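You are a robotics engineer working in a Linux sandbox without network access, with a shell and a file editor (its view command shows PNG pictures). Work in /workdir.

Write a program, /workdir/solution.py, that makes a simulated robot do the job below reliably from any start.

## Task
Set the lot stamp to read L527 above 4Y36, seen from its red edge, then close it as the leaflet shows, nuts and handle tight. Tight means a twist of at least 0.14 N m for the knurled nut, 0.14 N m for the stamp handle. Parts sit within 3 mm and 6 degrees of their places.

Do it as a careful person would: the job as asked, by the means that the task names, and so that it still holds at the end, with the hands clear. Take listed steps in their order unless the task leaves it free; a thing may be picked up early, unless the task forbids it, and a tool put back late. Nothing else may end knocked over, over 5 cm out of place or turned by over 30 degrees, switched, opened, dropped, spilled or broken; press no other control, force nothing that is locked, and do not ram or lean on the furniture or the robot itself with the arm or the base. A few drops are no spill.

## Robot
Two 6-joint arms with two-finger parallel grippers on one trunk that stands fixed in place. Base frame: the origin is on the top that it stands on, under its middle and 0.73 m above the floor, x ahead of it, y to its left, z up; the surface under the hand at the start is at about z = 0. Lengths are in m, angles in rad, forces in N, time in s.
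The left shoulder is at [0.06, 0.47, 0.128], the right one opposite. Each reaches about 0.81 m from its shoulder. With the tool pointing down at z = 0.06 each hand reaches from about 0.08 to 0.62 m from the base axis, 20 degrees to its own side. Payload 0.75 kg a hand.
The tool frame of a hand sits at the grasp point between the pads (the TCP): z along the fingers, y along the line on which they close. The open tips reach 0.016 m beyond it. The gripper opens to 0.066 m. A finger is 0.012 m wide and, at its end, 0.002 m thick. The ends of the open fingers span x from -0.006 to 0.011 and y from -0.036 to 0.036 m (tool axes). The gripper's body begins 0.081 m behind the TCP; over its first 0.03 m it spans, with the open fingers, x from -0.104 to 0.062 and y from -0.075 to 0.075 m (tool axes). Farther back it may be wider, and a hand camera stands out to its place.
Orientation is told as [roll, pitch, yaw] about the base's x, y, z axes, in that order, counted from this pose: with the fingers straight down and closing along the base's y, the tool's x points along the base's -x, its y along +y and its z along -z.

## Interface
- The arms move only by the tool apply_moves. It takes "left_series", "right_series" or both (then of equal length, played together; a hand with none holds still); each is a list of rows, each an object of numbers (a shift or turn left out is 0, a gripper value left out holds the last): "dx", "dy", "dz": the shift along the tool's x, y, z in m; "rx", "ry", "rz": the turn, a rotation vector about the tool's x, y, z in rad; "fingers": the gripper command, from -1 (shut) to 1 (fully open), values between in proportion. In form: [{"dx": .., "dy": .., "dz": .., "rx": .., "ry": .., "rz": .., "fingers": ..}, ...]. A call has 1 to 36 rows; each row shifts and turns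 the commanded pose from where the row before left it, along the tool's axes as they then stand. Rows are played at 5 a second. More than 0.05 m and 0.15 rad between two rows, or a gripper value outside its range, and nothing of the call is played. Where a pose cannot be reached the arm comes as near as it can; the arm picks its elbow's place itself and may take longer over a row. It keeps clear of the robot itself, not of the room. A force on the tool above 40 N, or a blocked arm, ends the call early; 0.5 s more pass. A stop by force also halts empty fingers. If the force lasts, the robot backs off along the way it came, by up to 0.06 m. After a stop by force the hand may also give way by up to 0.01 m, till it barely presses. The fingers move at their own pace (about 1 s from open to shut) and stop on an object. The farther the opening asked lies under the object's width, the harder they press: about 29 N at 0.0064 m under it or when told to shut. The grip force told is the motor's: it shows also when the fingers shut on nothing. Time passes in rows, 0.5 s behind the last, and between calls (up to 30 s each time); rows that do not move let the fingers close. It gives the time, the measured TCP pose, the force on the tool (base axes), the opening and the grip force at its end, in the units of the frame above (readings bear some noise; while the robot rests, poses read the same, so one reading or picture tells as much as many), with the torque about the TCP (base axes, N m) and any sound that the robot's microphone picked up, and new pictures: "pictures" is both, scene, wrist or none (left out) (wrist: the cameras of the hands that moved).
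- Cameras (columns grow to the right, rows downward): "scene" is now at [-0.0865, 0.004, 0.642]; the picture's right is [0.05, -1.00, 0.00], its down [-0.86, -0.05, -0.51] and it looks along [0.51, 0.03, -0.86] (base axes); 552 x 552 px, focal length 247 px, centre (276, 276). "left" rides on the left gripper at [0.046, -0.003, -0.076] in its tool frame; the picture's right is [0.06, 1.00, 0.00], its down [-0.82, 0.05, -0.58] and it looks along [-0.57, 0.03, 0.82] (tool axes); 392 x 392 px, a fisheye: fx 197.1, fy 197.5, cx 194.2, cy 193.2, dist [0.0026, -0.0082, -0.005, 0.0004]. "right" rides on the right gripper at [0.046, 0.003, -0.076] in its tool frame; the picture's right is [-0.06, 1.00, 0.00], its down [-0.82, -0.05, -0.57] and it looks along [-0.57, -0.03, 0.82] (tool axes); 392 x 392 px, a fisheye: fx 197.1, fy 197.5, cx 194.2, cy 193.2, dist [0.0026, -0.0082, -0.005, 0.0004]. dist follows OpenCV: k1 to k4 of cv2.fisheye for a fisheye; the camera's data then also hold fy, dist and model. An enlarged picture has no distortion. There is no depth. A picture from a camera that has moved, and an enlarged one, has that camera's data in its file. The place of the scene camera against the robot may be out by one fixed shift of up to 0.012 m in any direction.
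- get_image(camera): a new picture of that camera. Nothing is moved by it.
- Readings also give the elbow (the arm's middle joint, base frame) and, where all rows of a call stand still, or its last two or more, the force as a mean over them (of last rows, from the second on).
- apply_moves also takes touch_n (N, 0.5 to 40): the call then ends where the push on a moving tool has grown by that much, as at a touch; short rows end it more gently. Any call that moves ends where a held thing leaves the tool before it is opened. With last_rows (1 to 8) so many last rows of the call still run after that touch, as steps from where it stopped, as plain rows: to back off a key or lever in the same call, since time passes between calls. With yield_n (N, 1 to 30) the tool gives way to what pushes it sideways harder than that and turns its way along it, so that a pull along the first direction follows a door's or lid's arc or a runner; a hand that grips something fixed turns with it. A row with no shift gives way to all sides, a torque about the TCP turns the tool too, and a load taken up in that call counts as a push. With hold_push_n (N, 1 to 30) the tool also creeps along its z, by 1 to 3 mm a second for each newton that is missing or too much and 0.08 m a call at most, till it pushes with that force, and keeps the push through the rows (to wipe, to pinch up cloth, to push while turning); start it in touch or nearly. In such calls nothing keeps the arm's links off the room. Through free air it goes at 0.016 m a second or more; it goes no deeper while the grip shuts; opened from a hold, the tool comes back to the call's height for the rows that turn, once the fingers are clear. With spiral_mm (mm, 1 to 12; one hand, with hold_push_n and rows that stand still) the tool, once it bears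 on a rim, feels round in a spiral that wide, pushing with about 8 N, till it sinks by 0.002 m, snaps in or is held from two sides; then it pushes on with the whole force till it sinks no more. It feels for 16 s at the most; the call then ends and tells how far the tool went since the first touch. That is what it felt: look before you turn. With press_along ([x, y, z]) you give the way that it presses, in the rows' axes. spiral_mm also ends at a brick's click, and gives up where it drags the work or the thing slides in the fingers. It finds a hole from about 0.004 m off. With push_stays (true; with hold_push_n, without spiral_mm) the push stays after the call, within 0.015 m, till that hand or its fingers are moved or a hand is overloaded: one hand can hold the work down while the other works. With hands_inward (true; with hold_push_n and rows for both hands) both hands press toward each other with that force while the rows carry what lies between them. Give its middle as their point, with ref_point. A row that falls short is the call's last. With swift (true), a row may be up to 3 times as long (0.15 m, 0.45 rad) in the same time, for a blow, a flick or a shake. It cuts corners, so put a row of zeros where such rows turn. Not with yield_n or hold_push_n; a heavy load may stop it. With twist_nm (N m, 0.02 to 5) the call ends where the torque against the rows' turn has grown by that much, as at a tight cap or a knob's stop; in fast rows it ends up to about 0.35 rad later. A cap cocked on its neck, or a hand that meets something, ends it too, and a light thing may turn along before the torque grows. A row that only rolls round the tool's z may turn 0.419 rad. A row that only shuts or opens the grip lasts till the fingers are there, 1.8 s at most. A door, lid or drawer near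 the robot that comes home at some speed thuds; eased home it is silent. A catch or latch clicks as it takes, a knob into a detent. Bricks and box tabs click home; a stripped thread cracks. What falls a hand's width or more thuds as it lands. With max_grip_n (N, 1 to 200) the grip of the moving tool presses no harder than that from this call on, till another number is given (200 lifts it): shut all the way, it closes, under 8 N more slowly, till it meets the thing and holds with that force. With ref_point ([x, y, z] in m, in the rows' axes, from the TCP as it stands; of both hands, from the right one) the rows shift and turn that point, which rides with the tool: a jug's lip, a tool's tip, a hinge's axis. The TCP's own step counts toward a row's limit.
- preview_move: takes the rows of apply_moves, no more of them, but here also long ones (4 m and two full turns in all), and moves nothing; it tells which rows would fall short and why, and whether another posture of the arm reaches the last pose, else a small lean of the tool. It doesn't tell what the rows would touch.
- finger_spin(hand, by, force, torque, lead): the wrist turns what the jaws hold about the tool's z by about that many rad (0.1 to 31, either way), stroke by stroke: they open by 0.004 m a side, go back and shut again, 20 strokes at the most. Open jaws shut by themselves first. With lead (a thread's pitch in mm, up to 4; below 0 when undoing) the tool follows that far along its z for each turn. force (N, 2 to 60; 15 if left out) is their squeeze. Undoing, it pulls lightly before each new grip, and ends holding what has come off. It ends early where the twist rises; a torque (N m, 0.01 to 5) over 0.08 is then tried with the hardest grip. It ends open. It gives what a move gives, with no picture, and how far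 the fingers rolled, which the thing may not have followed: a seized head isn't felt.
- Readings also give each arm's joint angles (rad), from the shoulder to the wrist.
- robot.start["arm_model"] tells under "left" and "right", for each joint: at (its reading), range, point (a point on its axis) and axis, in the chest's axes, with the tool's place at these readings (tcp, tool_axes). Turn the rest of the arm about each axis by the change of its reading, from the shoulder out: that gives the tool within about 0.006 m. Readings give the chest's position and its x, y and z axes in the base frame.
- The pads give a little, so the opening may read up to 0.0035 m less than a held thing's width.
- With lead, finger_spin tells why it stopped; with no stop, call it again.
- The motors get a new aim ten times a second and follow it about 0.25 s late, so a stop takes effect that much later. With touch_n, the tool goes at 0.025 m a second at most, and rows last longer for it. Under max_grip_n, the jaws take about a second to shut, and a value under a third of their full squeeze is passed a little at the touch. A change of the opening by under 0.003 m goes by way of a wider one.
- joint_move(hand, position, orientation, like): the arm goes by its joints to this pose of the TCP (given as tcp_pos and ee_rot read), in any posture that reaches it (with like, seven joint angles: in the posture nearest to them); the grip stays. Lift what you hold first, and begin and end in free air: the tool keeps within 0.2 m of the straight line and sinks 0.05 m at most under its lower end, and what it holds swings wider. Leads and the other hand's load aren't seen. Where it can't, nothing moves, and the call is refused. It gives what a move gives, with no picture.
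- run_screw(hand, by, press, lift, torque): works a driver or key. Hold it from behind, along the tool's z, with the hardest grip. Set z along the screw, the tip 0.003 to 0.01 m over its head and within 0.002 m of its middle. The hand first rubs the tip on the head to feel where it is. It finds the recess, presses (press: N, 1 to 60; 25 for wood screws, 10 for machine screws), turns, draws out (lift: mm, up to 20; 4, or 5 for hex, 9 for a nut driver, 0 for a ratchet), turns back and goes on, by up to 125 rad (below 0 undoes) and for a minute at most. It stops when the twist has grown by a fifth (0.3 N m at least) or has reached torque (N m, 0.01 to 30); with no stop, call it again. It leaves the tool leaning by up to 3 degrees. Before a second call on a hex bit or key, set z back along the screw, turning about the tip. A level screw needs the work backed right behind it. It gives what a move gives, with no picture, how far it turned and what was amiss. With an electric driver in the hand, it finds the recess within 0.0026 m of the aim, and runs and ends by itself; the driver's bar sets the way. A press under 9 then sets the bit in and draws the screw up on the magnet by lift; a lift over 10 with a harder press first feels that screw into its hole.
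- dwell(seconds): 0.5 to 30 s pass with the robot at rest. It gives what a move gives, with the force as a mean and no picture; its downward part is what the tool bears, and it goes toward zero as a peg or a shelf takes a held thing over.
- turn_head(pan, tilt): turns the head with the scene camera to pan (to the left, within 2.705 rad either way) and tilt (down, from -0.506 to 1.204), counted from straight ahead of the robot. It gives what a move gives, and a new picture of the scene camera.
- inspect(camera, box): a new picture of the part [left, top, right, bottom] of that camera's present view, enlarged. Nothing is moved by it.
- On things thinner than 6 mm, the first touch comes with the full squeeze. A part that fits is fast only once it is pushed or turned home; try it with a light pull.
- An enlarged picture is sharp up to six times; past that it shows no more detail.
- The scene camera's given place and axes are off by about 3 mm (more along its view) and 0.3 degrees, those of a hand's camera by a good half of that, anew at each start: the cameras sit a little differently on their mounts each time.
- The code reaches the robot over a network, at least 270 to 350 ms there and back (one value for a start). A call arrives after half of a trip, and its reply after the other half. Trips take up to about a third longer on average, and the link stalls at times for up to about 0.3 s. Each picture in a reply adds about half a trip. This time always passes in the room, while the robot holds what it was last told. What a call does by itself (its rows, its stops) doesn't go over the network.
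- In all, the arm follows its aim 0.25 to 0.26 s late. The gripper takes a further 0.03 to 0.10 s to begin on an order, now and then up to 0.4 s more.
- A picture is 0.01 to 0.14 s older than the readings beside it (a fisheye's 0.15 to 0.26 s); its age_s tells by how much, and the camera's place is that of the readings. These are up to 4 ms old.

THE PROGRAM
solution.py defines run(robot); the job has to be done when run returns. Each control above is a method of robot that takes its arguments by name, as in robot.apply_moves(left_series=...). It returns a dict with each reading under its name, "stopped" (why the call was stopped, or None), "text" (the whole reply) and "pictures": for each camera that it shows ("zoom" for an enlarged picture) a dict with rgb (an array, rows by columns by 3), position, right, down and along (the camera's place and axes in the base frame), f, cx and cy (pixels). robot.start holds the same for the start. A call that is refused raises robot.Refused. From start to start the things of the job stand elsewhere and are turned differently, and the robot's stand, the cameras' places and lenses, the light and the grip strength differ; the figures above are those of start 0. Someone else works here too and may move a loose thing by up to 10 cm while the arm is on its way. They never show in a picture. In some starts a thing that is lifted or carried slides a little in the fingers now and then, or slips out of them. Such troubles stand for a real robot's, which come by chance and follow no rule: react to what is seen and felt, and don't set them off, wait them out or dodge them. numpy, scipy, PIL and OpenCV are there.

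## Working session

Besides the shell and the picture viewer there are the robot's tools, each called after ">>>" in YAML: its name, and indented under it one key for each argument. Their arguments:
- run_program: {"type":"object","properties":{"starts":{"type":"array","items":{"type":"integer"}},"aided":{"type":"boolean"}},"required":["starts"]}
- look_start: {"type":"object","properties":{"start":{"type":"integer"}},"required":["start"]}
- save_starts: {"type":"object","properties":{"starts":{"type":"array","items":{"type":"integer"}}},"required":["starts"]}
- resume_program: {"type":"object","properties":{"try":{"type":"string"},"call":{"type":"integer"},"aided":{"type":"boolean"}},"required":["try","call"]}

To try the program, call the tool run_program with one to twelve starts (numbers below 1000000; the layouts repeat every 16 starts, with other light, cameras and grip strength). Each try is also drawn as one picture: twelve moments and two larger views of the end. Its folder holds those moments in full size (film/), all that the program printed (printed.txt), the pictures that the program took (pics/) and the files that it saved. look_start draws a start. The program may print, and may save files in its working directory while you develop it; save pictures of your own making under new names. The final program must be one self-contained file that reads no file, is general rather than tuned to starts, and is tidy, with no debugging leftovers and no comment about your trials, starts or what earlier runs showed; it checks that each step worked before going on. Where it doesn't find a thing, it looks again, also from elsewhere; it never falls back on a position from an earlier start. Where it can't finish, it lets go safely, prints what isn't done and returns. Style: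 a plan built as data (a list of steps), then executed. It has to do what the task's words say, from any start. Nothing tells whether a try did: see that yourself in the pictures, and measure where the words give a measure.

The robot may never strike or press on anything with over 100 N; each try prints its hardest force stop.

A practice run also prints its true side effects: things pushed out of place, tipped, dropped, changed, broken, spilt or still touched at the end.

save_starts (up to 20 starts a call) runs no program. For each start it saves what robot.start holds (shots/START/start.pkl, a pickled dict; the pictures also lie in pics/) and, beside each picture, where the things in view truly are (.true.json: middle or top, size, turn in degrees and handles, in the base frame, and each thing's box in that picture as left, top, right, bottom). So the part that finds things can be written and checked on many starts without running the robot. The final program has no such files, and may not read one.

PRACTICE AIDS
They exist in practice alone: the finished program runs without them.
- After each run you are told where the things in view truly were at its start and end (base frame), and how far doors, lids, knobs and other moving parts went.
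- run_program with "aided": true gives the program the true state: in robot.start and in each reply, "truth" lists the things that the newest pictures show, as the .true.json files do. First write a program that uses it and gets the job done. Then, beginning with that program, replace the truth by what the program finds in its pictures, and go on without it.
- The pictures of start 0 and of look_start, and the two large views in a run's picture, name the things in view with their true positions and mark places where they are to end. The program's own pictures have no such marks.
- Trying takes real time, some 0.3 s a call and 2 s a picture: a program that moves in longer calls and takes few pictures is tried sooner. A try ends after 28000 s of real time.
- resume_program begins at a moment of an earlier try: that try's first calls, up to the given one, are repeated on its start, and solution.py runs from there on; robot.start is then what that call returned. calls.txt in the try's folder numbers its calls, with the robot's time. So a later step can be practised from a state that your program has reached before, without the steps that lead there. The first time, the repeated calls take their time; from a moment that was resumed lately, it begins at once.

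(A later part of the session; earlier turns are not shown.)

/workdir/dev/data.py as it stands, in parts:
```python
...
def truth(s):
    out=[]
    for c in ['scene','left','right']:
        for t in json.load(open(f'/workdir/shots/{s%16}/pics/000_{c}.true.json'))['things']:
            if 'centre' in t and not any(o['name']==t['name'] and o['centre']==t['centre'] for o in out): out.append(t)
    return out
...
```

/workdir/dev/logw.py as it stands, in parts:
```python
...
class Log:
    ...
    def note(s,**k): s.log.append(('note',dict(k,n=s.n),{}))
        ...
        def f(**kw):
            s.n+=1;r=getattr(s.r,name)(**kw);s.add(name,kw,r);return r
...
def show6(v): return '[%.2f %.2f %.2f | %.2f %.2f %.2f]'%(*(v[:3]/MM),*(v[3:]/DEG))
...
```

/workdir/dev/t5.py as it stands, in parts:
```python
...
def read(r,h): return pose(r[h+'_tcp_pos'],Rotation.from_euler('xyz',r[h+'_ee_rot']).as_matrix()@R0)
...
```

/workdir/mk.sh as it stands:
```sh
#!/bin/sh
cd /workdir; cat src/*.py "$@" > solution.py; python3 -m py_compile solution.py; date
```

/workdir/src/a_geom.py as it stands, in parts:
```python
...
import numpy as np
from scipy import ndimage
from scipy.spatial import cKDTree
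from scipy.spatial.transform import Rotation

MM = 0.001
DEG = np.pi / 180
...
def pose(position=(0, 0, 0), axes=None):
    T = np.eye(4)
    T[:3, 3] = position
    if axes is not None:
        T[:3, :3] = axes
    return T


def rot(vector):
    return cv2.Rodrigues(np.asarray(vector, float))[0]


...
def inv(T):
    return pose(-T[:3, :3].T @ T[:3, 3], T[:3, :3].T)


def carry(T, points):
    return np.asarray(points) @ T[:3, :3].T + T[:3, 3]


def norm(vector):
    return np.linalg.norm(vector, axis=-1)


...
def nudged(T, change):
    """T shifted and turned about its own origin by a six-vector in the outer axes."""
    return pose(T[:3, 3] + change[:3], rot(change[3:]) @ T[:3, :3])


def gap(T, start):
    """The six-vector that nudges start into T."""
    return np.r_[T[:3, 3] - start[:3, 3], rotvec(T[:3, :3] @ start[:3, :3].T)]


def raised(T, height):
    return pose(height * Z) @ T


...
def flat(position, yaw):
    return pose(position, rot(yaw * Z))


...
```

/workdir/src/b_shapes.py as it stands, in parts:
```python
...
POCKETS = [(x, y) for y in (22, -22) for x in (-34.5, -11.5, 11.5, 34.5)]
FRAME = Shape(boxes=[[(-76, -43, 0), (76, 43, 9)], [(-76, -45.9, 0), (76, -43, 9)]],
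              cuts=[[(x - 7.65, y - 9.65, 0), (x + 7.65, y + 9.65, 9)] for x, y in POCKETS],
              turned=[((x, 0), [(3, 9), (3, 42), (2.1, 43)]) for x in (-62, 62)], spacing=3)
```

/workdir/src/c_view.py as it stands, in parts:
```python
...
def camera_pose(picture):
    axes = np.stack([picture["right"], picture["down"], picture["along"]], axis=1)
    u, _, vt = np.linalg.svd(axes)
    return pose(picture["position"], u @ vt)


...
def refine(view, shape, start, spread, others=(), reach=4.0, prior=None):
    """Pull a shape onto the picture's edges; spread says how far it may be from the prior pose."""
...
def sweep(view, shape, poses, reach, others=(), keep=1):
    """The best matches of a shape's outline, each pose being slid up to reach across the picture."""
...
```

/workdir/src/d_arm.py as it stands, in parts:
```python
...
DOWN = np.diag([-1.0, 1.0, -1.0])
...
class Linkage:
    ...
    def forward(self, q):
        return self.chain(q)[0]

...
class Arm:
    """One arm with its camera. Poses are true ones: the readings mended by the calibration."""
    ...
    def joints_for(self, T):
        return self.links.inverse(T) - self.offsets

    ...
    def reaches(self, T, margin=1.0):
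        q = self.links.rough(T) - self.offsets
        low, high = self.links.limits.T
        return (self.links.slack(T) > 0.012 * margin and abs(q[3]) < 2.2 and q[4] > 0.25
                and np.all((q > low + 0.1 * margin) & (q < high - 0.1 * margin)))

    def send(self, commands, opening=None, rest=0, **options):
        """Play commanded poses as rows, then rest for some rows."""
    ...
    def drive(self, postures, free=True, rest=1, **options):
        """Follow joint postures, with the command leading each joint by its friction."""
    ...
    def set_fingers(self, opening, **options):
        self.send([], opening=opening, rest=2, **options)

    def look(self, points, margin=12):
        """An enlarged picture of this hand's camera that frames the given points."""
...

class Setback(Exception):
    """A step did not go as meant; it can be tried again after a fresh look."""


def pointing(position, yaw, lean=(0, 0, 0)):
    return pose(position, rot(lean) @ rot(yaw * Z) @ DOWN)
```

```bash
cd /workdir && cat dev/data.py dev/lib.py dev/logw.py dev/e1.py dev/shapeopt.py dev/t5.py dev/t4.py mont.py; ls runs
```

```text
import json,glob,os,pickle,numpy as np,cv2
from PIL import Image
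def pic(path):
    path=path[:-4] if path.endswith('.png') else path
    d=json.load(open(path+'.json'))
    d={k:(np.array(v) if isinstance(v,list) else v) for k,v in d.items()}
    d['rgb']=np.array(Image.open(path+'.png').convert('RGB'));d['path']=path
    return d
def pics(run,pat='*_zoom'): return [pic(p) for p in sorted(glob.glob(f'/workdir/runs/{run}/pics/{pat}.png'),key=lambda s:int(os.path.basename(s).split('_')[0]))]
def log(run): return pickle.load(open(f'/workdir/runs/{run}/log.pkl','rb'))
def truth(s):
    out=[]
    for c in ['scene','left','right']:
        for t in json.load(open(f'/workdir/shots/{s%16}/pics/000_{c}.true.json'))['things']:
            if 'centre' in t and not any(o['name']==t['name'] and o['centre']==t['centre'] for o in out): out.append(t)
    return out
def mosaic(P):
    cx=max(p['cx'] for p in P);cy=max(p['cy'] for p in P)
    W=int(round(cx-min(p['cx'] for p in P)))+552;H=int(round(cy-min(p['cy'] for p in P)))+552
    M=np.zeros((H,W,3),np.uint8)
    for p in P:
        u=int(round(cx-p['cx']));v=int(round(cy-p['cy']));M[v:v+552,u:u+552]=p['rgb']
    return dict(P[0],cx=cx,cy=cy,rgb=M)
def save(a,path='/tmp/a.png'): Image.fromarray(np.clip(a,0,255).astype(np.uint8)).save(path)
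def grid(ims,cols,path='/tmp/a.png'):
    h=max(i.shape[0] for i in ims);w=max(i.shape[1] for i in ims)
    M=np.zeros((h*((len(ims)+cols-1)//cols),w*cols,3),np.uint8)
    for k,i in enumerate(ims):
        if i.ndim==2: i=np.dstack([i]*3)
        M[(k//cols)*h:(k//cols)*h+i.shape[0],(k%cols)*w:(k%cols)*w+i.shape[1]]=np.clip(i,0,255)
    save(M,path)
def plot(series,w=450,h=330,title='',line=True):
    im=np.full((h,w,3),255,np.uint8)
    xs=np.concatenate([s[0] for s in series]);ys=np.concatenate([s[1] for s in series])
    x0,x1,y0,y1=xs.min(),xs.max(),ys.min(),ys.max()
    f=lambda x,y:(int(35+(x-x0)/(x1-x0+1e-9)*(w-45)),int(h-20-(y-y0)/(y1-y0+1e-9)*(h-30)))
    def ticks(a,b):
        st=10**np.floor(np.log10((b-a)/4+1e-9));st*=[k for k in(1,2,5,10) if (b-a)/st/k<=9][0]
        return np.arange(np.ceil(a/st),np.floor(b/st)+1)*st
    for t in ticks(x0,x1): cv2.line(im,f(t,y0),f(t,y1),(220,220,220));cv2.putText(im,'%g'%t,(f(t,y0)[0]-8,h-5),0,.35,(0,0,0))
    for t in ticks(y0,y1): cv2.line(im,f(x0,t),f(x1,t),(220,220,220));cv2.putText(im,'%g'%t,(2,f(x0,t)[1]+3),0,.35,(0,0,0))
    for k,(x,y) in enumerate(series):
        c=[(220,0,0),(0,0,220),(0,160,0),(200,120,0),(150,0,150),(0,150,150)][k%6];P=[f(a,b) for a,b in zip(x,y)]
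        if line: cv2.polylines(im,[np.array(P)],False,c,1,cv2.LINE_AA)
        for p in P: cv2.circle(im,p,2,c,-1)
    cv2.putText(im,title,(40,12),0,.45,(0,0,0));return im
import glob as _g
from data import *
for _f in sorted(_g.glob('/workdir/src/*.py')):
    exec(compile(open(_f).read(),_f,'exec'))
np.set_printoptions(precision=2,suppress=True,linewidth=200)
def draw(view,items,k=2,crop=None):
    im=cv2.resize(view.rgb,None,fx=k,fy=k,interpolation=cv2.INTER_CUBIC).clip(0,255).astype(np.uint8) if crop is None else None
    o=np.zeros(2)
    if crop is not None:
        c,h=crop;o=np.rint(view.project(c)).astype(int)-h
        im=cv2.resize(cv2.getRectSubPix(view.rgb,(2*h,2*h),(float(o[0]+h-.5),float(o[1]+h-.5))),None,fx=k,fy=k,interpolation=cv2.INTER_CUBIC).clip(0,255).astype(np.uint8)
    for n,it in enumerate(items):
        col=[(0,255,0),(255,0,255),(0,255,255),(255,255,0)][n%4]
        for p in view.outline(*it)[1]:
            q=(p-o+.5)*k-.5
            cv2.circle(im,(int(q[0]*16),int(q[1]*16)),10,col,-1,cv2.LINE_AA,4)
    return im
def show6(v): return '[%6.2f %6.2f %6.2f | %5.2f %5.2f %5.2f]'%(*(v[:3]/MM),*(v[3:]/DEG))
def label(im,t):
    im=np.ascontiguousarray(im);cv2.putText(im,t,(3,14),0,.45,(255,255,0),1,cv2.LINE_AA);return im


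import pickle, sys, io, traceback
class Log:
    def __init__(s,robot):
        s.r=robot;s.log=[];s.start=robot.start;s.Refused=robot.Refused;s.n=0;s.t=0
        s.add('start',{},robot.start)
    def add(s,name,kw,r):
        d={k:v for k,v in r.items() if k!='pictures'};d['n']=s.n;s.t=r.get('time',s.t)
        d['pictures']={c:{k:v for k,v in p.items() if k!='rgb'} for c,p in (r.get('pictures') or {}).items()}
        s.log.append((name,kw,d))
    def note(s,**k): s.log.append(('note',dict(k,n=s.n),{}))
    def __getattr__(s,name):
        def f(**kw):
            s.n+=1;r=getattr(s.r,name)(**kw);s.add(name,kw,r);return r
        return f
    def save(s): pickle.dump(s.log,open('log.pkl','wb'))
np.set_printoptions(precision=2,suppress=True,linewidth=200)
def show6(v): return '[%.2f %.2f %.2f | %.2f %.2f %.2f]'%(*(v[:3]/MM),*(v[3:]/DEG))
def logged(main):
    def run(robot):
        global LOG
        LOG=Log(robot);old=sys.stdout;sys.stdout=open('out.txt','w',buffering=1)
        try: main(LOG)
        except Exception: traceback.print_exc(file=sys.stdout);old.write('CRASH '+traceback.format_exc()[-300:])
        finally: sys.stdout.close();sys.stdout=old;LOG.save()
    return run
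@logged
def run(robot):
    L=Arm(robot,'left');R=Arm(robot,'right')
    R.go(pointing([0.22,-0.5,0.25],0),step=.035)
    rng=np.random.default_rng(0)
    print(robot.preview_move(left_series=[dict(dz=0.01)])['text'])
    print(robot.preview_move(left_series=[dict(dx=-0.5)])['text'])
    for i in range(14):
        T=pointing([0.22+rng.uniform(-.08,.08),0.08+rng.uniform(-.08,.08),0.075],-1+rng.uniform(-1,1))
        L.go(raised(T,0.04),step=.03,rest=2);e0=gap(L.tool,raised(T,.04))
        L.go(T);e1=gap(L.tool,T)
        L.settle(T,tries=1);e2=gap(L.tool,T)
        tip=[0,0,.02];es=[]
        for k in range(8):
            e=carry(T,tip)-carry(L.tool,tip);es.append(norm(e[:2])/MM)
            if norm(e[:2])<.25*MM:break
            L.trim(carry(L.tool,tip),e)
        A=L.tool
        if i%2: B=raised(A,-.004);L.follow([B],rest=0)
        else:
            q=L.q+[0,.004/L.reach_at(L.q),0,0,0,0];B=L.links.forward(q);L.drive([q],rest=0)
        print(e0[:3]/MM,e1[:3]/MM,e2[:3]/MM,np.array(es),'ik' if i%2 else 'sh',(carry(L.tool,tip)-carry(B,tip))/MM)
        L.go(raised(T,0.04))
    print(L.friction.state.T*1e3)
from lib import *
def shapeopt(make,par,views,poses,spread,iters=4,fixed=(),others=None,w0=1.5):
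    """joint GN over shape parameters with poses marginalised"""
    names=[k for k in par if k not in fixed]
    for it in range(iters):
        S=make(**par);H=np.eye(len(names))*0.5;g=np.zeros(len(names));ms=[]
        Sd=[make(**dict(par,**{k:par[k]+0.01})) for k in names]
        for i,v in enumerate(views):
            o=others[i] if others else ()
            sp=spread[i] if np.ndim(spread)==2 else spread
            f=refine(v,S,poses[i],sp,reach=3,others=o);T=f.pose;ms.append(f.match)
            if it==iters-1 or min(sp[3:5])>.02: poses[i]=T
            pts,px,nr=v.outline(S,T,o)
            if len(pts)<12: continue
            w=v.blur*(w0 if it<iters-2 else .8)
            off,st=v.edges_across(px,nr,3*w);W=st/(1+(off/(1.5*w))**2)**2;b=W.argmax(1);r=np.arange(len(b));miss=off[r,b];W=W[r,b]*np.where(uncrowded(px,nr,3.5*v.blur),1,.1)/v.blur**2
            J=[np.sum((v.project(carry(nudged(T,1e-5*e),pts))-px)*nr,1)/1e-5 for e in np.eye(6)]
            K=[]
            for S2 in Sd:
                p2=S2.outline(carry(inv(T),v.eye))[0];d,j=cKDTree(p2).query(pts)
                K.append(np.where(d<5e-5,np.sum((v.project(carry(T,p2[j]))-px)*nr,1)/0.01,0))
            J=np.array(J).T;K=np.array(K).T
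            A=J.T*W@J+np.diag(np.array(sp)**-2.);B=J.T*W@K
            H+=K.T*W@K-B.T@np.linalg.solve(A,B);g+=K.T*W@miss
        d=np.linalg.solve(H,g)*1.3
        for k,x in zip(names,d): par[k]+=float(np.clip(x,-1,1))
        if it in(0,iters-2,iters-1): print('%.3f'%np.mean(ms),{k:round(v,2) for k,v in par.items()})
    print('sd',dict(zip(names,np.round(np.sqrt(np.diag(np.linalg.inv(H))),2).tolist())))
    return par
from lib import *
from scipy.optimize import least_squares
D=pickle.load(open('/tmp/kin.pkl','rb'))
J=[0,1,3,4,5,6];R0=np.diag([-1.,1,-1])
def chain(m,q):
    T=pose([0,0,.128]);out=[]
    for k,j in enumerate(J):
        a=unit(np.array(m['axis'][j]));p=np.array(m['point'][j]);R=rot(a*(q[k]-m['at'][j]))
        out.append((carry(T,p),T[:3,:3]@a));T=T@pose(p-R@p,R)
    return T@pose(m['tcp'],np.array(m['tool_axes']).T),out
def grav(m,q):
    T,c=chain(m,q);P=[x[0] for x in c]
    masses=[(1,.8,P[1]*.3+P[2]*.7),(2,.45,P[2]*.4+P[3]*.6),(2,.4,P[4]*.6+P[3]*.4),(5,.8,carry(T,[-.005,0,-.11]))]
    return np.array([sum(mm*np.cross(p-c[k][0],-9.81*Z)@c[k][1] for l,mm,p in masses if l>=k) for k in range(6)])
def read(r,h): return pose(r[h+'_tcp_pos'],Rotation.from_euler('xyz',r[h+'_ee_rot']).as_matrix()@R0)
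if __name__=='__main__':
 for s,d in D.items():
  t=truth(s)[0];sc=d['obs'][0]
  F0=flat([*t['centre'][:2],0],yaw_of(sc['T']))@pose([0,.0015,0])
  for h in('left','right'):
    m=d['model'][h];O=[o for o in d['obs'] if o['cam']==h and o['m']>.45]
    Q=[np.array(o['r'][h+'_joint angles'])[J] for o in O];G=[grav(m,q) for q in Q]
    e=np.array([gap(chain(m,q)[0],read(o['r'],h)) for q,o in zip(Q,O)]);
    if s==12:print('fk vs read',show6(e.mean(0)),show6(e.std(0)))
    def errs(x):
        out=[]
        for o,q,g in zip(O,Q,G):
            dq=x[:6]+x[6:12]*g
            C=chain(m,q+dq)[0]@inv(chain(m,q)[0])@o['C']@nudged(np.eye(4),x[12:18])
            out.append(gap(C@inv(o['C'])@o['T'],nudged(F0,np.r_[x[18:21],0,0,x[21]])))
        return np.array(out)
    sig=np.r_[[.05]*6,[.01]*6,[.002]*3,[.004]*3,.0005,.0005,.003,.005]
    W=[np.linalg.cholesky(np.linalg.inv(np.linalg.inv(o['I'])+np.diag([.0003]*3+[.002]*3)**2)).T for o in O]
    res=lambda x:np.r_[np.concatenate([w@e for w,e in zip(W,errs(x))]),x/sig]
    x=least_squares(res,np.zeros(22),x_scale=sig,loss='soft_l1',f_scale=3,max_nfev=15).x
    E=errs(x);print(s,h,'off',x[:6]/DEG,'c',x[6:12]/DEG,'cam',show6(x[12:18]),'F',x[18:21]/MM,'\n   rms',show6(E.std(0)))
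    if s==30 and h=='left':
        for i,(e,q,g) in enumerate(zip(E,Q,G)): print(show6(e),q,np.sign(q-Q[i-1]).astype(int),g[1:5])
from lib import *
D={}
for s in (12,14,30):
    P=pics('006_start%d'%s);F=pickle.load(open(f'/tmp/fits{s}.pkl','rb'));L=log('006_start%d'%s)
    R=[];cmd=None
    for n,kw,r in L:
        if n=='note':cmd=kw['cmd']
        if n=='apply_moves':last=r
        if n=='inspect':R.append((kw,last,cmd))
    D[s]=dict(model=L[0][2]['arm_model'],obs=[],start=L[0][2])
    for p,T,(kw,r,cmd) in zip(P,F,R):
        v=View(p,camera_pose(p),0.8);f=refine(v,FRAME,T,[.02]*3+[.1]*3,reach=4)
        D[s]['obs'].append(dict(cam=kw['camera'],C=v.camera,T=f.pose,I=f.information,m=f.match,r=r,cmd=cmd))
pickle.dump(D,open('/tmp/kin.pkl','wb'))
import sys
from PIL import Image, ImageDraw
def mont(out, cols, files, size=None):
    ims=[Image.open(f).convert('RGB') for f in files]
    if size: ims=[i.resize((size,size*i.height//i.width),Image.LANCZOS) for i in ims]
    w=max(i.width for i in ims);h=max(i.height for i in ims)
    rows=(len(ims)+cols-1)//cols
    M=Image.new('RGB',(w*cols,h*rows))
    for k,i in enumerate(ims):
        ImageDraw.Draw(i).text((2,2),files[k].split('/')[-1][:-4],fill=(255,255,0))
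        M.paste(i,((k%cols)*w,(k//cols)*h))
    M.save(out)
if __name__=='__main__':
    mont(sys.argv[1],int(sys.argv[2]),sys.argv[4:],int(sys.argv[3]))
002_start1
003_start0
004_start14
005_start1
005_start11
005_start13
005_start15
005_start3
005_start5
006_start12
006_start14
006_start30
007_start12
007_start30
008_start30
009_start30
```

View /workdir/start0/pics/000_scene.png

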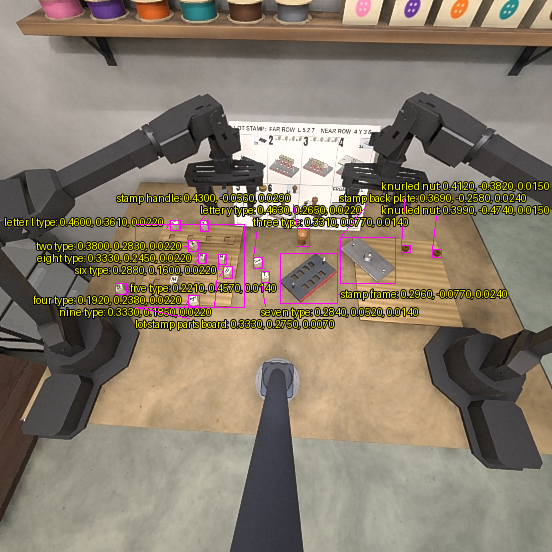

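```bash
cd /workdir && python3 -c "
import json
t=json.load(open('shots/0/pics/000_scene.true.json')) if __import__('os').path.exists('shots/0/pics/000_scene.true.json') else None
import glob; print(glob.glob('shots/0/*')+glob.glob('shots/0/pics/*'))
print(json.dumps(t)[:4000])
"
```

```text
['shots/0/start.pkl', 'shots/0/pics', 'shots/0/pics/000_scene.png', 'shots/0/pics/000_left.json', 'shots/0/pics/000_left.png', 'shots/0/pics/000_scene.json', 'shots/0/pics/000_scene.true.json', 'shots/0/pics/000_right.true.json', 'shots/0/pics/000_right.png', 'shots/0/pics/000_left.true.json', 'shots/0/pics/000_right.json']
{"time_s": 0.0, "things": [{"name": "stamp frame", "centre": [0.296, -0.077, 0.024], "size": [0.152, 0.089, 0.047], "yaw": -46.0, "tilt": 0, "foot_top_z": [0.0, 0.047], "box": [280, 253, 337, 303]}, {"name": "two type", "centre": [0.38, 0.283, 0.022], "size": [0.018, 0.022, 0.028], "yaw": -36.0, "tilt": 0, "foot_top_z": [0.008, 0.036], "box": [188, 240, 198, 251]}, {"name": "three type", "centre": [0.331, 0.077, 0.014], "size": [0.018, 0.022, 0.028], "yaw": -153.0, "tilt": 0, "foot_top_z": [0.0, 0.028], "box": [253, 257, 262, 268]}, {"name": "four type", "centre": [0.192, 0.238, 0.022], "size": [0.018, 0.022, 0.028], "yaw": 20.0, "tilt": 0, "foot_top_z": [0.008, 0.036], "box": [188, 295, 199, 306]}, {"name": "five type", "centre": [0.221, 0.457, 0.014], "size": [0.018, 0.022, 0.028], "yaw": -58.0, "tilt": 0, "foot_top_z": [0.0, 0.028], "box": [115, 283, 126, 294]}, {"name": "six type", "centre": [0.288, 0.16, 0.022], "size": [0.018, 0.022, 0.028], "yaw": 75.0, "tilt": 0, "foot_top_z": [0.008, 0.036], "box": [223, 266, 232, 278]}, {"name": "seven type", "centre": [0.284, 0.052, 0.014], "size": [0.018, 0.022, 0.028], "yaw": -70.0, "tilt": 0, "foot_top_z": [0.0, 0.028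], "box": [261, 271, 269, 282]}, {"name": "letter l type", "centre": [0.46, 0.361, 0.022], "size": [0.018, 0.022, 0.028], "yaw": -149.0, "tilt": 0, "foot_top_z": [0.008, 0.036], "box": [170, 220, 180, 230]}, {"name": "letter y type", "centre": [0.463, 0.265, 0.022], "size": [0.018, 0.022, 0.028], "yaw": -67.0, "tilt": 0, "foot_top_z": [0.008, 0.036], "box": [200, 220, 208, 231]}, {"name": "stamp back plate", "centre": [0.369, -0.258, 0.024], "size": [0.152, 0.08, 0.032], "yaw": -139.0, "tilt": 0, "foot_top_z": [0.008, 0.04], "box": [340, 237, 395, 283]}, {"name": "knurled nut", "centre": [0.399, -0.474, 0.015], "size": [0.022, 0.022, 0.013], "yaw": -42.0, "tilt": 0, "foot_top_z": [0.008, 0.021], "box": [432, 249, 441, 257]}, {"name": "knurled nut", "centre": [0.412, -0.382, 0.015], "size": [0.022, 0.022, 0.013], "yaw": 157.0, "tilt": 0, "foot_top_z": [0.008, 0.021], "box": [401, 245, 410, 252]}, {"name": "stamp handle", "centre": [0.43, -0.056, 0.029], "size": [0.038, 0.038, 0.058], "yaw": 72.0, "tilt": 0, "foot_top_z": [0.0, 0.058], "box": [297, 228, 309, 246]}, {"name": "nine type", "centre": [0.333, 0.185, 0.022], "size": [0.018, 0.022, 0.028], "yaw": -90.0, "tilt": 0, "foot_top_z": [0.008, 0.036], "box": [218, 254, 226, 264]}, {"name": "eight type", "centre": [0.333, 0.245, 0.022], "size": [0.018, 0.022, 0.028], "yaw": -90.0, "tilt": 0, "foot_top_z": [0.008, 0.036], "box": [198, 253, 206, 263]}, {"name": "lot stamp parts board", "centre": [0.333, 0.275, 0.007], "size": [0.27, 0.29, 0.014], "yaw": -90.0, "tilt": 0, "foot_top_z": [0.0, 0.014], "box": [135, 224, 244, 307]}]}
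```

```bash
cd /workdir && ls runs/003_start0/pics | grep png | tr '\n' ' '; python3 mont.py /tmp/a.png 4 380 $(ls runs/003_start0/pics/*zoom.png | head -12)
```

```text
000_left.png 000_right.png 000_scene.png 001_left.png 001_right.png 001_scene.png 002_scene.png 003_zoom.png 004_zoom.png 005_zoom.png 006_zoom.png 007_zoom.png 008_zoom.png 009_zoom.png 
```

View /tmp/a.png

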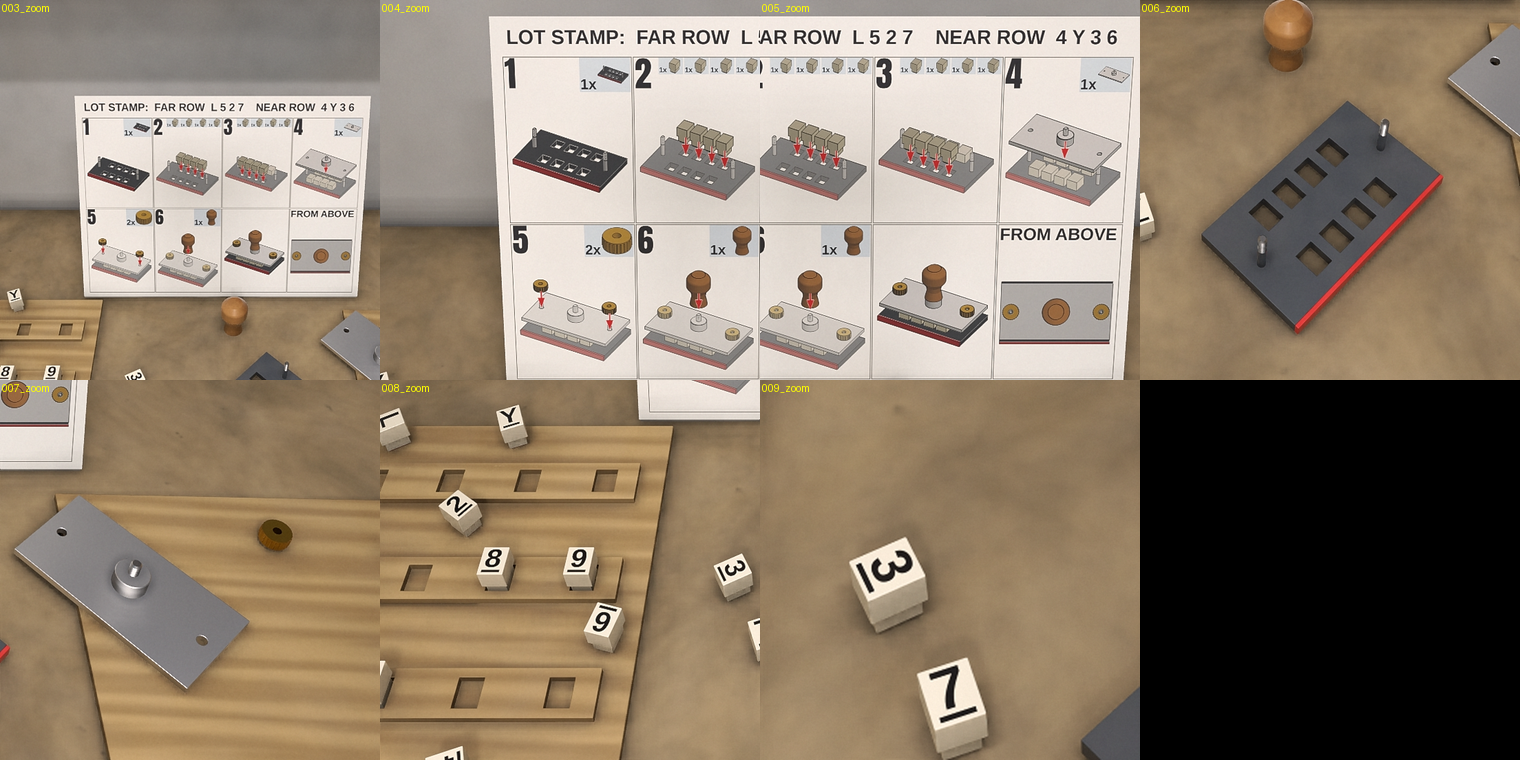

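```bash
cd /workdir/dev && cat > t9.py <<'E'
from lib import *
for s in range(16):
    t=truth(s);f=[x for x in t if x['name']=='stamp frame'][0]
    F=flat([*f['centre'][:2],0],f['yaw']*DEG)
    P=carry(F,[[x*MM,y*MM,0] for x,y in POCKETS]);S=carry(F,[[.062,0,0],[-.062,0,0]])
    r=lambda P,y:norm(P[:,:2]-[.06,y])
    o=[(x['name'].split()[-1][0],x['centre'][:2]) for x in t if x['name'] in('stamp back plate','knurled nut','stamp handle')]
    print(s,f['centre'][:2],f['yaw'],'pock L %.2f R %.2f'%(r(P,.47).max(),r(P,-.47).max()),'studs L',r(S,.47),'R',r(S,-.47),' '.join('%s(%.2f,%.2f)'%(a,*b) for a,b in o))
E
python3 t9.py; cd ..; python3 mont.py /tmp/a.png 2 600 start0/pics/000_left.png runs/003_start0/pics/001_right.png
```

```text
0 [0.296, -0.077] -46.0 pock L 0.64 R 0.49 studs L [0.65 0.54] R [0.45 0.48] p(0.37,-0.26) n(0.40,-0.47) n(0.41,-0.38) h(0.43,-0.06)
1 [0.175, -0.047] 52.0 pock L 0.57 R 0.48 studs L [0.49 0.57] R [0.5  0.38] p(0.22,-0.31) n(0.42,-0.33) n(0.48,-0.06) h(0.13,-0.18)
2 [0.369, -0.019] -92.0 pock L 0.62 R 0.59 studs L [0.63 0.53] R [0.5 0.6] p(0.29,-0.27) n(0.25,-0.13) n(0.43,-0.25) h(0.27,-0.51)
3 [0.427, 0.097] -61.0 pock L 0.56 R 0.71 studs L [0.58 0.46] R [0.65 0.71] p(0.45,-0.21) n(0.22,0.01) n(0.12,-0.26) h(0.47,-0.40)
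4 [0.184, 0.011] -29.0 pock L 0.52 R 0.53 studs L [0.52 0.43] R [0.48 0.52] p(0.24,-0.22) n(0.47,-0.29) n(0.41,0.08) h(0.41,-0.45)
5 [0.159, -0.067] -28.0 pock L 0.58 R 0.45 studs L [0.59 0.51] R [0.4  0.43] p(0.23,-0.27) n(0.40,-0.07) n(0.43,-0.03) h(0.38,-0.40)
6 [0.36, -0.074] -91.0 pock L 0.66 R 0.54 studs L [0.68 0.57] R [0.45 0.55] p(0.34,-0.42) n(0.18,-0.24) n(0.45,-0.26) h(0.11,-0.14)
7 [0.196, -0.01] -10.0 pock L 0.53 R 0.51 studs L [0.53 0.48] R [0.49 0.48] p(0.39,-0.09) n(0.39,0.10) n(0.13,-0.18) h(0.35,-0.29)
8 [0.172, -0.028] -63.0 pock L 0.55 R 0.50 studs L [0.57 0.45] R [0.41 0.5 ] p(0.44,-0.29) n(0.28,-0.32) n(0.35,-0.19) h(0.30,-0.43)
9 [0.217, 0.12] -128.0 pock L 0.42 R 0.65 studs L [0.42 0.36] R [0.55 0.67] p(0.25,-0.37) n(0.21,-0.23) n(0.35,-0.06) h(0.25,-0.09)
10 [0.195, 0.037] -27.0 pock L 0.49 R 0.55 studs L [0.5  0.41] R [0.52 0.54] p(0.40,-0.39) n(0.35,-0.20) n(0.44,0.01) h(0.29,-0.13)
11 [0.187, 0.147] 161.0 pock L 0.39 R 0.66 studs L [0.31 0.39] R [0.64 0.63] p(0.41,0.05) n(0.24,-0.25) n(0.42,-0.10) h(0.48,-0.21)
12 [0.231, 0.021] -154.0 pock L 0.51 R 0.56 studs L [0.49 0.48] R [0.48 0.57] p(0.26,-0.21) n(0.18,-0.33) n(0.52,-0.32) h(0.40,-0.31)
13 [0.157, 0.027] 99.0 pock L 0.49 R 0.55 studs L [0.39 0.52] R [0.57 0.45] p(0.29,-0.18) n(0.48,0.05) n(0.35,-0.37) h(0.29,-0.35)
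14 [0.241, 0.028] 180.0 pock L 0.51 R 0.56 studs L [0.46 0.5 ] R [0.51 0.55] p(0.21,-0.14) n(0.46,-0.27) n(0.42,-0.06) h(0.39,-0.22)
15 [0.168, -0.112] -173.0 pock L 0.62 R 0.41 studs L [0.59 0.6 ] R [0.35 0.4 ] p(0.20,-0.47) n(0.36,0.07) n(0.32,-0.01) h(0.19,-0.26)
```

View /tmp/a.png

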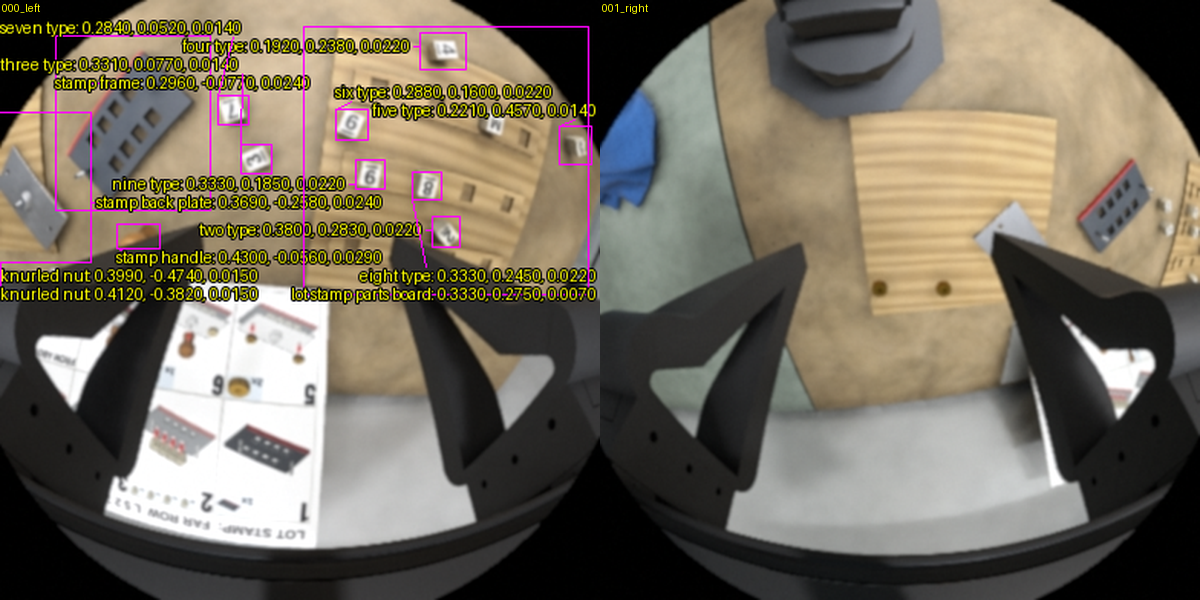

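```bash
cd /workdir && python3 - <<'E'
s=open('src/d_arm.py').read()
s=s.replace('''

class Setback(Exception):''','''
    def viewing(self, point, distance, yaw, lean=(0, 0, 0), ahead=12 * DEG):
        """The tool pose from which the camera has a point at that distance, ahead of straight below it."""
        T = pointing([0, 0, 0], yaw, lean)
        return pose(point - carry(T, self.mount[:3, 3] + distance * rot(-ahead * Y) @ Z)) @ T

    def bearing(self, point):
        x, y = point[:2] - self.links.shoulder[:2]
        return np.arctan2(y, x)

    def calibrate(self, sightings, prior, spread):
        """Find the joints' offsets and the camera's place from fits of one thing at rest; gives its pose."""
        doubt = np.r_[np.array([2, 2, 2, 3, 3, 4]) * DEG, [1.5 * MM] * 3, [0.2 * DEG] * 3, spread]
        floor = np.diag([0.25 * MM] * 3 + [0.12 * DEG] * 3) ** 2
        seen = [(q, inv(self.links.forward(q + self.offsets) @ self.mount) @ fit.pose,
                 np.linalg.cholesky(np.linalg.inv(np.linalg.inv(fit.information) + floor)).T)
                for q, fit in sightings]

        def unpack(x):
            x = x * doubt
            return x[:6], nudged(self.read_mount, x[6:12]), nudged(prior, x[12:])

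        def misses(x):
            offsets, mount, T = unpack(x)
            return np.concatenate([x] + [weight @ gap(self.links.forward(q + offsets) @ mount @ local, T)
                                         for q, local, weight in seen])

        result = least_squares(misses, np.zeros(18), loss="soft_l1", f_scale=3, max_nfev=15)
        self.offsets, self.mount, T = unpack(result.x)
        return T, np.sqrt(np.mean(result.fun[18:] ** 2))


class Setback(Exception):''')
open('src/d_arm.py','w').write(s)
s=open('src/a_geom.py').read()
s=s.replace("from scipy import ndimage\n","from scipy import ndimage\nfrom scipy.optimize import least_squares\n")
open('src/a_geom.py','w').write(s)
E
cat > dev/xc.py <<'E'
def tpose(t): return flat([*t['centre'][:2],t['foot_top_z'][0]],t['yaw']*DEG)
def shoot(arm,pts,tag,**k):
    v=arm.look(pts);LOG.note(tag=tag,cam=v.camera,tool=arm.tool,arm=arm.name,opening=arm.opening,**k);return v
def hop(arm,T,z=.16):
    q0=arm.q;q1=arm.joints_for(T);n=int(np.abs(q1-q0).max()/.12)+2
    arm.drive([q0+(q1-q0)*s for s in np.linspace(0.03,1,n)],rest=2)
def calib(arm,F):
    c=carry(F,[0,0,.009]);b=arm.bearing(c);S=[];F0=F
    for d,yaw,lean,way in [(.22,0,0,0),(.17,70,0,0),(.17,-70,0,0),(.2,-140,20,-40),(.2,-30,25,70),(.19,30,25,-70),(.2,140,20,40),(.25,0,30,0)]:
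        for extra in (0,10,20,30):
            l=rot(b*Z)@(lean*DEG*rot(way*DEG*Z)@-Y-extra*DEG*Y)
            T=arm.viewing(c,d,b+yaw*DEG,l)
            if arm.reaches(T):break
        else: continue
        hop(arm,T);v=shoot(arm,carry(F,FRAME.corners),'frame')
        if len(S)<3:
            r=sweep(v,FRAME,[F@flat([0,0,0],a*DEG) for a in range(-9,10,3)],.04);P=r[0][1]
        else: P=F
        f=refine(v,FRAME,P,[.02]*3+[.1]*3,reach=10);f=refine(v,FRAME,f.pose,[.02]*3+[.1]*3,reach=4)
        if f.match>.4:S.append((arm.q,f))
        F,e=arm.calibrate(S,F0,[.003,.003,.003,.001,.001,.006]);print(arm.name,extra,'%.2f'%f.match,'%.2f'%e,arm.offsets/DEG,show6(gap(F,F0)))
    print(show6(gap(arm.mount,arm.read_mount)))
    return F
def setup(robot,arms='LR'):
    L=Arm(robot,'left');R=Arm(robot,'right')
    L.park=pointing([.3,.5,.22],0);R.park=pointing([.3,-.5,.22],0)
    hop(L,L.park);hop(R,R.park)
    tr=robot.turn_head(pan=0,tilt=.95)['truth'];tr=tr['things'] if isinstance(tr,dict) else tr
    D={}
    for t in tr:
        if 'centre' in t: D[t['name']+('2' if t['name'] in D else '')]=t
    F=tpose(D['stamp frame'])@pose([0,.0015,.004])
    for a in (L,R):
        if a.name[0].upper() in arms: a.F=calib(a,F);hop(a,raised(a.tool,.03));hop(a,a.park)
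    return L,R,D
E
cat > dev/e2.py <<'E'
@logged
def run(robot):
    L,R,D=setup(robot)
    box=lambda c,h:c+h*np.array(list(itertools.product((-1,1),repeat=3)))
    for a in (L,R):
        hop(a,pointing([.3,a.park[1,3]*.8,.12],0,[0,.5,0]))
        for o in (0,.022,.04,.066):
            a.set_fingers(o);a.send([],rest=3)
            shoot(a,carry(a.tool,box(np.array([0,0,-.01]),np.array([.01,.06,.03]))),'fingers')
            shoot(a,carry(a.tool,box(np.array([0,0,.005]),np.array([.005,o/2+.003,.012]))),'tips')
        hop(a,a.park)
    for a in (L,R):
      for n,t in D.items():
        c=np.array(t['centre'])
        if not any(k in n for k in('type','nut','handle','plate','frame')) or (a is L)!=('type' in n or 'frame' in n):continue
        b=a.bearing(c);h=max(t['size'])/2;big=h>.05
        for d,yaw,lean,ah in [(.15,0,0,10),(.13,0,30,22),(.13,70,35,22),(.13,-70,35,22),(.14,130,35,22)]:
            y=b+yaw*DEG
            T=a.viewing(c,d+.05*big+.02*('handle' in n),y,-lean*DEG*rot(y*Z)@Y,ah*DEG)
            T[2,3]=max(T[2,3],.085)
            if not a.reaches(T) or carry(T,[-.11,0,-.08])[0]>.56:continue
            hop(a,T);shoot(a,box(c,h*.75*np.array([1,1,.4 if big else 1])),n,t=t)
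      hop(a,a.park)
    for yaw in (0,np.pi/2):
        T=pose([.25,.05,.3],rot(-X*np.pi/2)@rot(Z*(yaw-np.pi/2))@DOWN)
        hop(L,T);p=robot.inspect(camera='scene',box=[80,90,280,290])['pictures']['zoom'];LOG.note(tag='hand',cam=camera_pose(p),tool=L.tool)
    hop(L,L.park)
E
./mk.sh dev/logw.py dev/xc.py dev/e2.py
```

```text
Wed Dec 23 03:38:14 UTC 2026
```

>>> run_program:
  starts: [13,14]
  aided: true

```text
start 13: the program ran to its end; ended at 188 s after 83 calls; force stops 1, the hardest at 40 N; side effects: lotstamp base is still touched; picture: runs/010_start13/film.png
truly, at the start (base frame, m): stamp frame middle [0.157, 0.027, 0.024], turned 99.0 degrees; two type middle [0.407, 0.505, 0.011], turned 31.0 degrees; three type middle [0.387, 0.537, 0.014], turned -59.0 degrees; four type middle [0.339, 0.326, 0.022], turned 83.0 degrees; five type middle [0.421, 0.063, 0.014], turned 160.0 degrees; six type middle [0.337, 0.122, 0.014], turned -47.0 degrees; seven type middle [0.527, 0.267, 0.022], turned 112.0 degrees; letter l type middle [0.247, 0.331, 0.022], turned -159.0 degrees; letter y type middle [0.331, 0.501, 0.009], turned -75.0 degrees; stamp back plate middle [0.293, -0.178, 0.024], turned -17.0 degrees; knurled nut middle [0.477, 0.048, 0.007], turned -178.0 degrees; knurled nut middle [0.346, -0.373, 0.015], turned -157.0 degrees; stamp handle middle [0.294, -0.348, 0.037], turned -61.0 degrees; nine type middle [0.383, 0.235, 0.022], turned -90.0 degrees; eight type middle [0.383, 0.295, 0.022], turned -90.0 degrees; lot stamp parts board middle [0.383, 0.325, 0.007], turned -90.0 degrees
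truly, at the end (base frame, m): stamp frame middle [0.15, 0.037, 0.024], turned 110.0 degrees; two type middle [0.407, 0.505, 0.011], turned 31.0 degrees; three type middle [0.387, 0.537, 0.014], turned -59.0 degrees; four type middle [0.339, 0.326, 0.022], turned 83.0 degrees; five type middle [0.421, 0.063, 0.014], turned 160.0 degrees; six type middle [0.337, 0.122, 0.014], turned -47.0 degrees; seven type middle [0.527, 0.267, 0.022], turned 112.0 degrees; letter l type middle [0.247, 0.331, 0.022], turned -159.0 degrees; letter y type middle [0.331, 0.501, 0.009], turned -75.0 degrees; stamp back plate middle [0.293, -0.178, 0.024], turned -17.0 degrees; knurled nut middle [0.477, 0.048, 0.007], turned -178.0 degrees; knurled nut middle [0.346, -0.373, 0.015], turned -157.0 degrees; stamp handle middle [0.294, -0.348, 0.037], turned -61.0 degrees; nine type middle [0.383, 0.235, 0.022], turned -90.0 degrees; lot stamp parts board middle [0.383, -0.305, 0.004], turned -90.0 degrees; letter m type middle [0.298, 0.355, 0.022], turned -90.0 degrees
CRASH y", line 485, in send
    raise Setback(f"the {self.name} arm stopped: {self.reply['stopped']}")
<run_path>.Setback: the left arm stopped: stopped in row 14 (left hand): the force on the tool passed its limit at 40 N (the readings are from after the stop); the commanded pose is now the measured one

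start 14: the program ran to its end; ended at 658 s after 237 calls; force stops 0; side effects: none; picture: runs/010_start14/film.png
truly, at the start (base frame, m): stamp frame middle [0.241, 0.028, 0.024], turned 180.0 degrees; two type middle [0.503, 0.523, 0.014], turned -143.0 degrees; three type middle [0.481, 0.197, 0.022], turned 165.0 degrees; four type middle [0.26, 0.247, 0.022], turned 89.0 degrees; five type middle [0.338, 0.106, 0.014], turned 144.0 degrees; six type middle [0.378, 0.498, 0.014], turned 135.0 degrees; seven type middle [0.434, 0.332, 0.022], turned -12.0 degrees; letter l type middle [0.26, 0.354, 0.022], turned 57.0 degrees; letter y type middle [0.238, 0.143, 0.014], turned 6.0 degrees; stamp back plate middle [0.209, -0.142, 0.022], turned 93.0 degrees; knurled nut middle [0.455, -0.274, 0.015], turned 37.0 degrees; knurled nut middle [0.418, -0.056, 0.007], turned 17.0 degrees; stamp handle middle [0.393, -0.224, 0.037], turned 164.0 degrees; nine type middle [0.383, 0.235, 0.022], turned -90.0 degrees; eight type middle [0.383, 0.295, 0.022], turned -90.0 degrees; letter m type middle [0.298, 0.355, 0.022], turned -90.0 degrees
truly, at the end (base frame, m): stamp frame middle [0.241, 0.028, 0.024], turned 180.0 degrees; two type middle [0.503, 0.523, 0.014], turned -143.0 degrees; three type middle [0.481, 0.197, 0.022], turned 165.0 degrees; four type middle [0.26, 0.247, 0.022], turned 89.0 degrees; five type middle [0.338, 0.106, 0.014], turned 144.0 degrees; six type middle [0.378, 0.498, 0.014], turned 135.0 degrees; seven type middle [0.434, 0.332, 0.022], turned -12.0 degrees; letter l type middle [0.26, 0.354, 0.022], turned 57.0 degrees; letter y type middle [0.238, 0.143, 0.014], turned 6.0 degrees; stamp back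 plate middle [0.209, -0.142, 0.022], turned 93.0 degrees; knurled nut middle [0.455, -0.274, 0.015], turned 37.0 degrees; knurled nut middle [0.418, -0.056, 0.007], turned 17.0 degrees; stamp handle middle [0.393, -0.224, 0.037], turned 164.0 degrees; letter m type middle [0.298, 0.355, 0.022], turned -90.0 degrees; lot stamp parts board middle [0.383, 0.325, 0.007], turned -90.0 degrees; eight type middle [0.383, 0.295, 0.022], turned -90.0 degrees
```

```bash
cd /workdir && head -30 runs/010_start13/out.txt | cut -c1-150; cat runs/010_start14/out.txt; tail -3 runs/010_start13/calls.txt | cut -c1-300; ls runs/010_start13/film
```

```text
left 0 0.78 0.03 [ 0.12  0.39 -0.   -0.76  0.52 -0.32] [-0.03 0.24 -0.07 | -0.00 0.00 0.00]
left 0 0.75 2.28 [-0.13  0.29  0.66 -1.2   0.14 -0.75] [-0.49 1.70 -1.17 | -0.01 0.01 0.01]
left 0 0.85 5.63 [ 1.11 -0.07 -3.54 -1.6   5.44  1.08] [-3.85 -0.57 18.71 | 0.03 -0.02 0.50]
left 0 0.40 6.34 [ 2.34  0.02 -6.78 -2.02  9.3   2.91] [-3.80 0.58 15.98 | 0.02 -0.02 0.53]
left 0 0.22 6.33 [  3.55   0.2  -10.06  -2.41  13.06   4.69] [-3.71 1.22 15.50 | 0.02 -0.02 0.55]
left 0 0.14 20.83 [ 3.06 -3.65 -2.69 -3.15  7.32  4.3 ] [1.03 1.55 -2.85 | -0.01 -0.00 -0.04]
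left 0 0.13 7.68 [ 3.62 -2.92 -4.29 -3.5   8.85  4.91] [0.75 1.24 0.90 | 0.00 -0.00 -0.01]
left 0 0.12 7.35 [ 4.35 -2.55 -5.52 -3.94 10.22  5.79] [-0.40 1.45 2.51 | 0.01 -0.01 0.15]
[-7.74 7.72 1.33 | -0.73 -0.22 -0.10]
right 0 0.45 0.46 [-0.43 -0.68  0.79 -0.92 -0.44  4.52] [0.37 1.15 0.44 | -0.00 0.00 0.03]
right 0 0.84 8.62 [ 0.69  0.24 -1.29 -1.18  0.63  5.97] [1.04 0.63 3.97 | -0.02 -0.01 0.04]
right 0 0.76 25.44 [ 2.22  2.69 -7.1  -3.    1.99  8.53] [-3.36 -2.06 8.79 | -0.04 -0.05 -0.88]
right 0 0.42 21.67 [ 2.84 -3.07  2.06 -3.78 -2.33 10.17] [-6.54 -32.08 7.38 | -0.02 -0.01 -0.87]
right 0 0.40 23.92 [ 2.95 -5.01  5.67 -4.17 -4.84 10.73] [-3.01 -16.85 4.65 | -0.01 -0.00 -0.42]
right 0 0.13 22.37 [ 3.28 -6.43  8.43 -4.62 -6.57 11.31] [-1.60 -12.94 2.90 | -0.01 -0.00 -0.20]
right 20 0.12 25.42 [ 2.93 -6.03  8.73 -5.37 -8.6  10.77] [0.11 -9.74 0.60 | -0.01 -0.00 0.13]
right 0 0.14 49.01 [ 0.04 -1.14  0.71 -2.63 -5.31  6.55] [0.68 -0.53 0.10 | -0.00 0.00 0.11]
[-1.84 -1.91 -0.29 | 0.15 -0.10 0.04]
Traceback (most recent call last):
  File "solution.py", line 610, in run
    try: main(LOG)
         ~~~~^^^^^
  File "solution.py", line 670, in run
    hop(a,T);shoot(a,box(c,h*.75*np.array([1,1,.4 if big else 1])),n,t=t)
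    ~~~^^^^^
  File "solution.py", line 619, in hop
    arm.drive([q0+(q1-q0)*s for s in np.linspace(0.03,1,n)],rest=2)
    ~~~~~~~~~^^^^^^^^^^^^^^^^^^^^^^^^^^^^^^^^^^^^^^^^^^^^^^^^^^^^^^
  File "solution.py", line 501, in drive
    self.send(commands, rest=rest, **options)
left 0 0.76 0.11 [ 0.18  0.79 -0.47 -0.09  0.19  3.61] [-0.04 0.85 -0.18 | -0.00 -0.00 -0.03]
left 0 0.75 5.57 [-0.13  0.23  0.94  0.45 -0.6   4.86] [-0.18 1.45 -1.59 | -0.00 -0.00 -0.05]
left 0 0.79 7.48 [-0.85 -0.35  1.96  1.17 -1.38  3.74] [0.74 2.83 -0.82 | -0.01 0.02 -0.26]
left 0 0.72 7.46 [-1.75  0.19 -0.73  1.77  0.87  1.36] [4.73 -0.79 3.65 | -0.00 0.04 -0.53]
left 0 0.80 8.01 [-1.1   2.81 -4.84  1.69  2.08  0.93] [2.70 -12.52 4.22 | 0.00 0.04 -0.03]
left 0 0.42 11.09 [-0.55  3.59 -3.79  0.77 -0.88  1.33] [8.09 -2.54 -2.59 | -0.00 -0.05 -0.45]
left 0 0.09 11.01 [-0.2   4.42 -2.85 -0.17 -3.79  1.54] [9.11 -1.88 -3.05 | -0.00 -0.05 -0.52]
left 0 0.20 13.30 [ 0.17  3.5  -1.76 -1.04 -5.69  1.66] [5.05 -2.58 -9.08 | -0.03 -0.02 -0.47]
[6.42 11.83 -7.30 | -0.40 0.62 -0.15]
right 0 0.74 0.06 [ 1.37  0.28 -0.57 -0.77 -1.58 -0.24] [0.13 -0.62 -0.00 | 0.00 0.00 0.00]
right 0 0.69 2.90 [ 1.15 -0.7   1.62 -1.11 -5.5  -0.89] [0.07 0.57 -2.43 | 0.01 0.01 -0.07]
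right 0 0.73 16.20 [  1.27  -2.56  13.57   0.06 -16.72  -0.22] [-3.72 0.64 -43.39 | 0.04 0.03 -0.94]
right 0 0.48 30.06 [ 2.19  2.91  2.16 -1.36 -5.77  1.2 ] [1.47 2.23 1.42 | -0.00 0.00 0.01]
right 0 0.15 28.69 [ 2.24  3.92 -0.33 -1.62 -3.18  1.25] [2.05 -0.71 0.77 | -0.00 -0.00 0.21]
right 0 0.19 27.57 [ 1.91  3.49 -4.76 -2.23  2.39 -0.08] [7.51 -5.88 -0.86 | -0.00 -0.01 1.22]
right 0 0.32 32.48 [ 2.24  3.38  0.57 -2.5  -2.87  0.74] [0.74 0.45 0.81 | 0.00 0.00 -0.01]
right 0 0.12 28.48 [ 2.48  3.43  0.1  -2.83 -2.12  1.23] [0.96 -0.02 0.56 | 0.00 -0.00 0.04]
[2.45 1.62 0.92 | -0.10 0.08 -0.02]
81 184.1 s apply_moves
82 184.4 s inspect
83 188.3 s apply_moves
00_0s.png
01_9s.png
02_30s.png
03_43s.png
04_57s.png
05_80s.png
06_92s.png
07_113s.png
08_127s.png
09_144s.png
10_171s.png
11_188s.png
```

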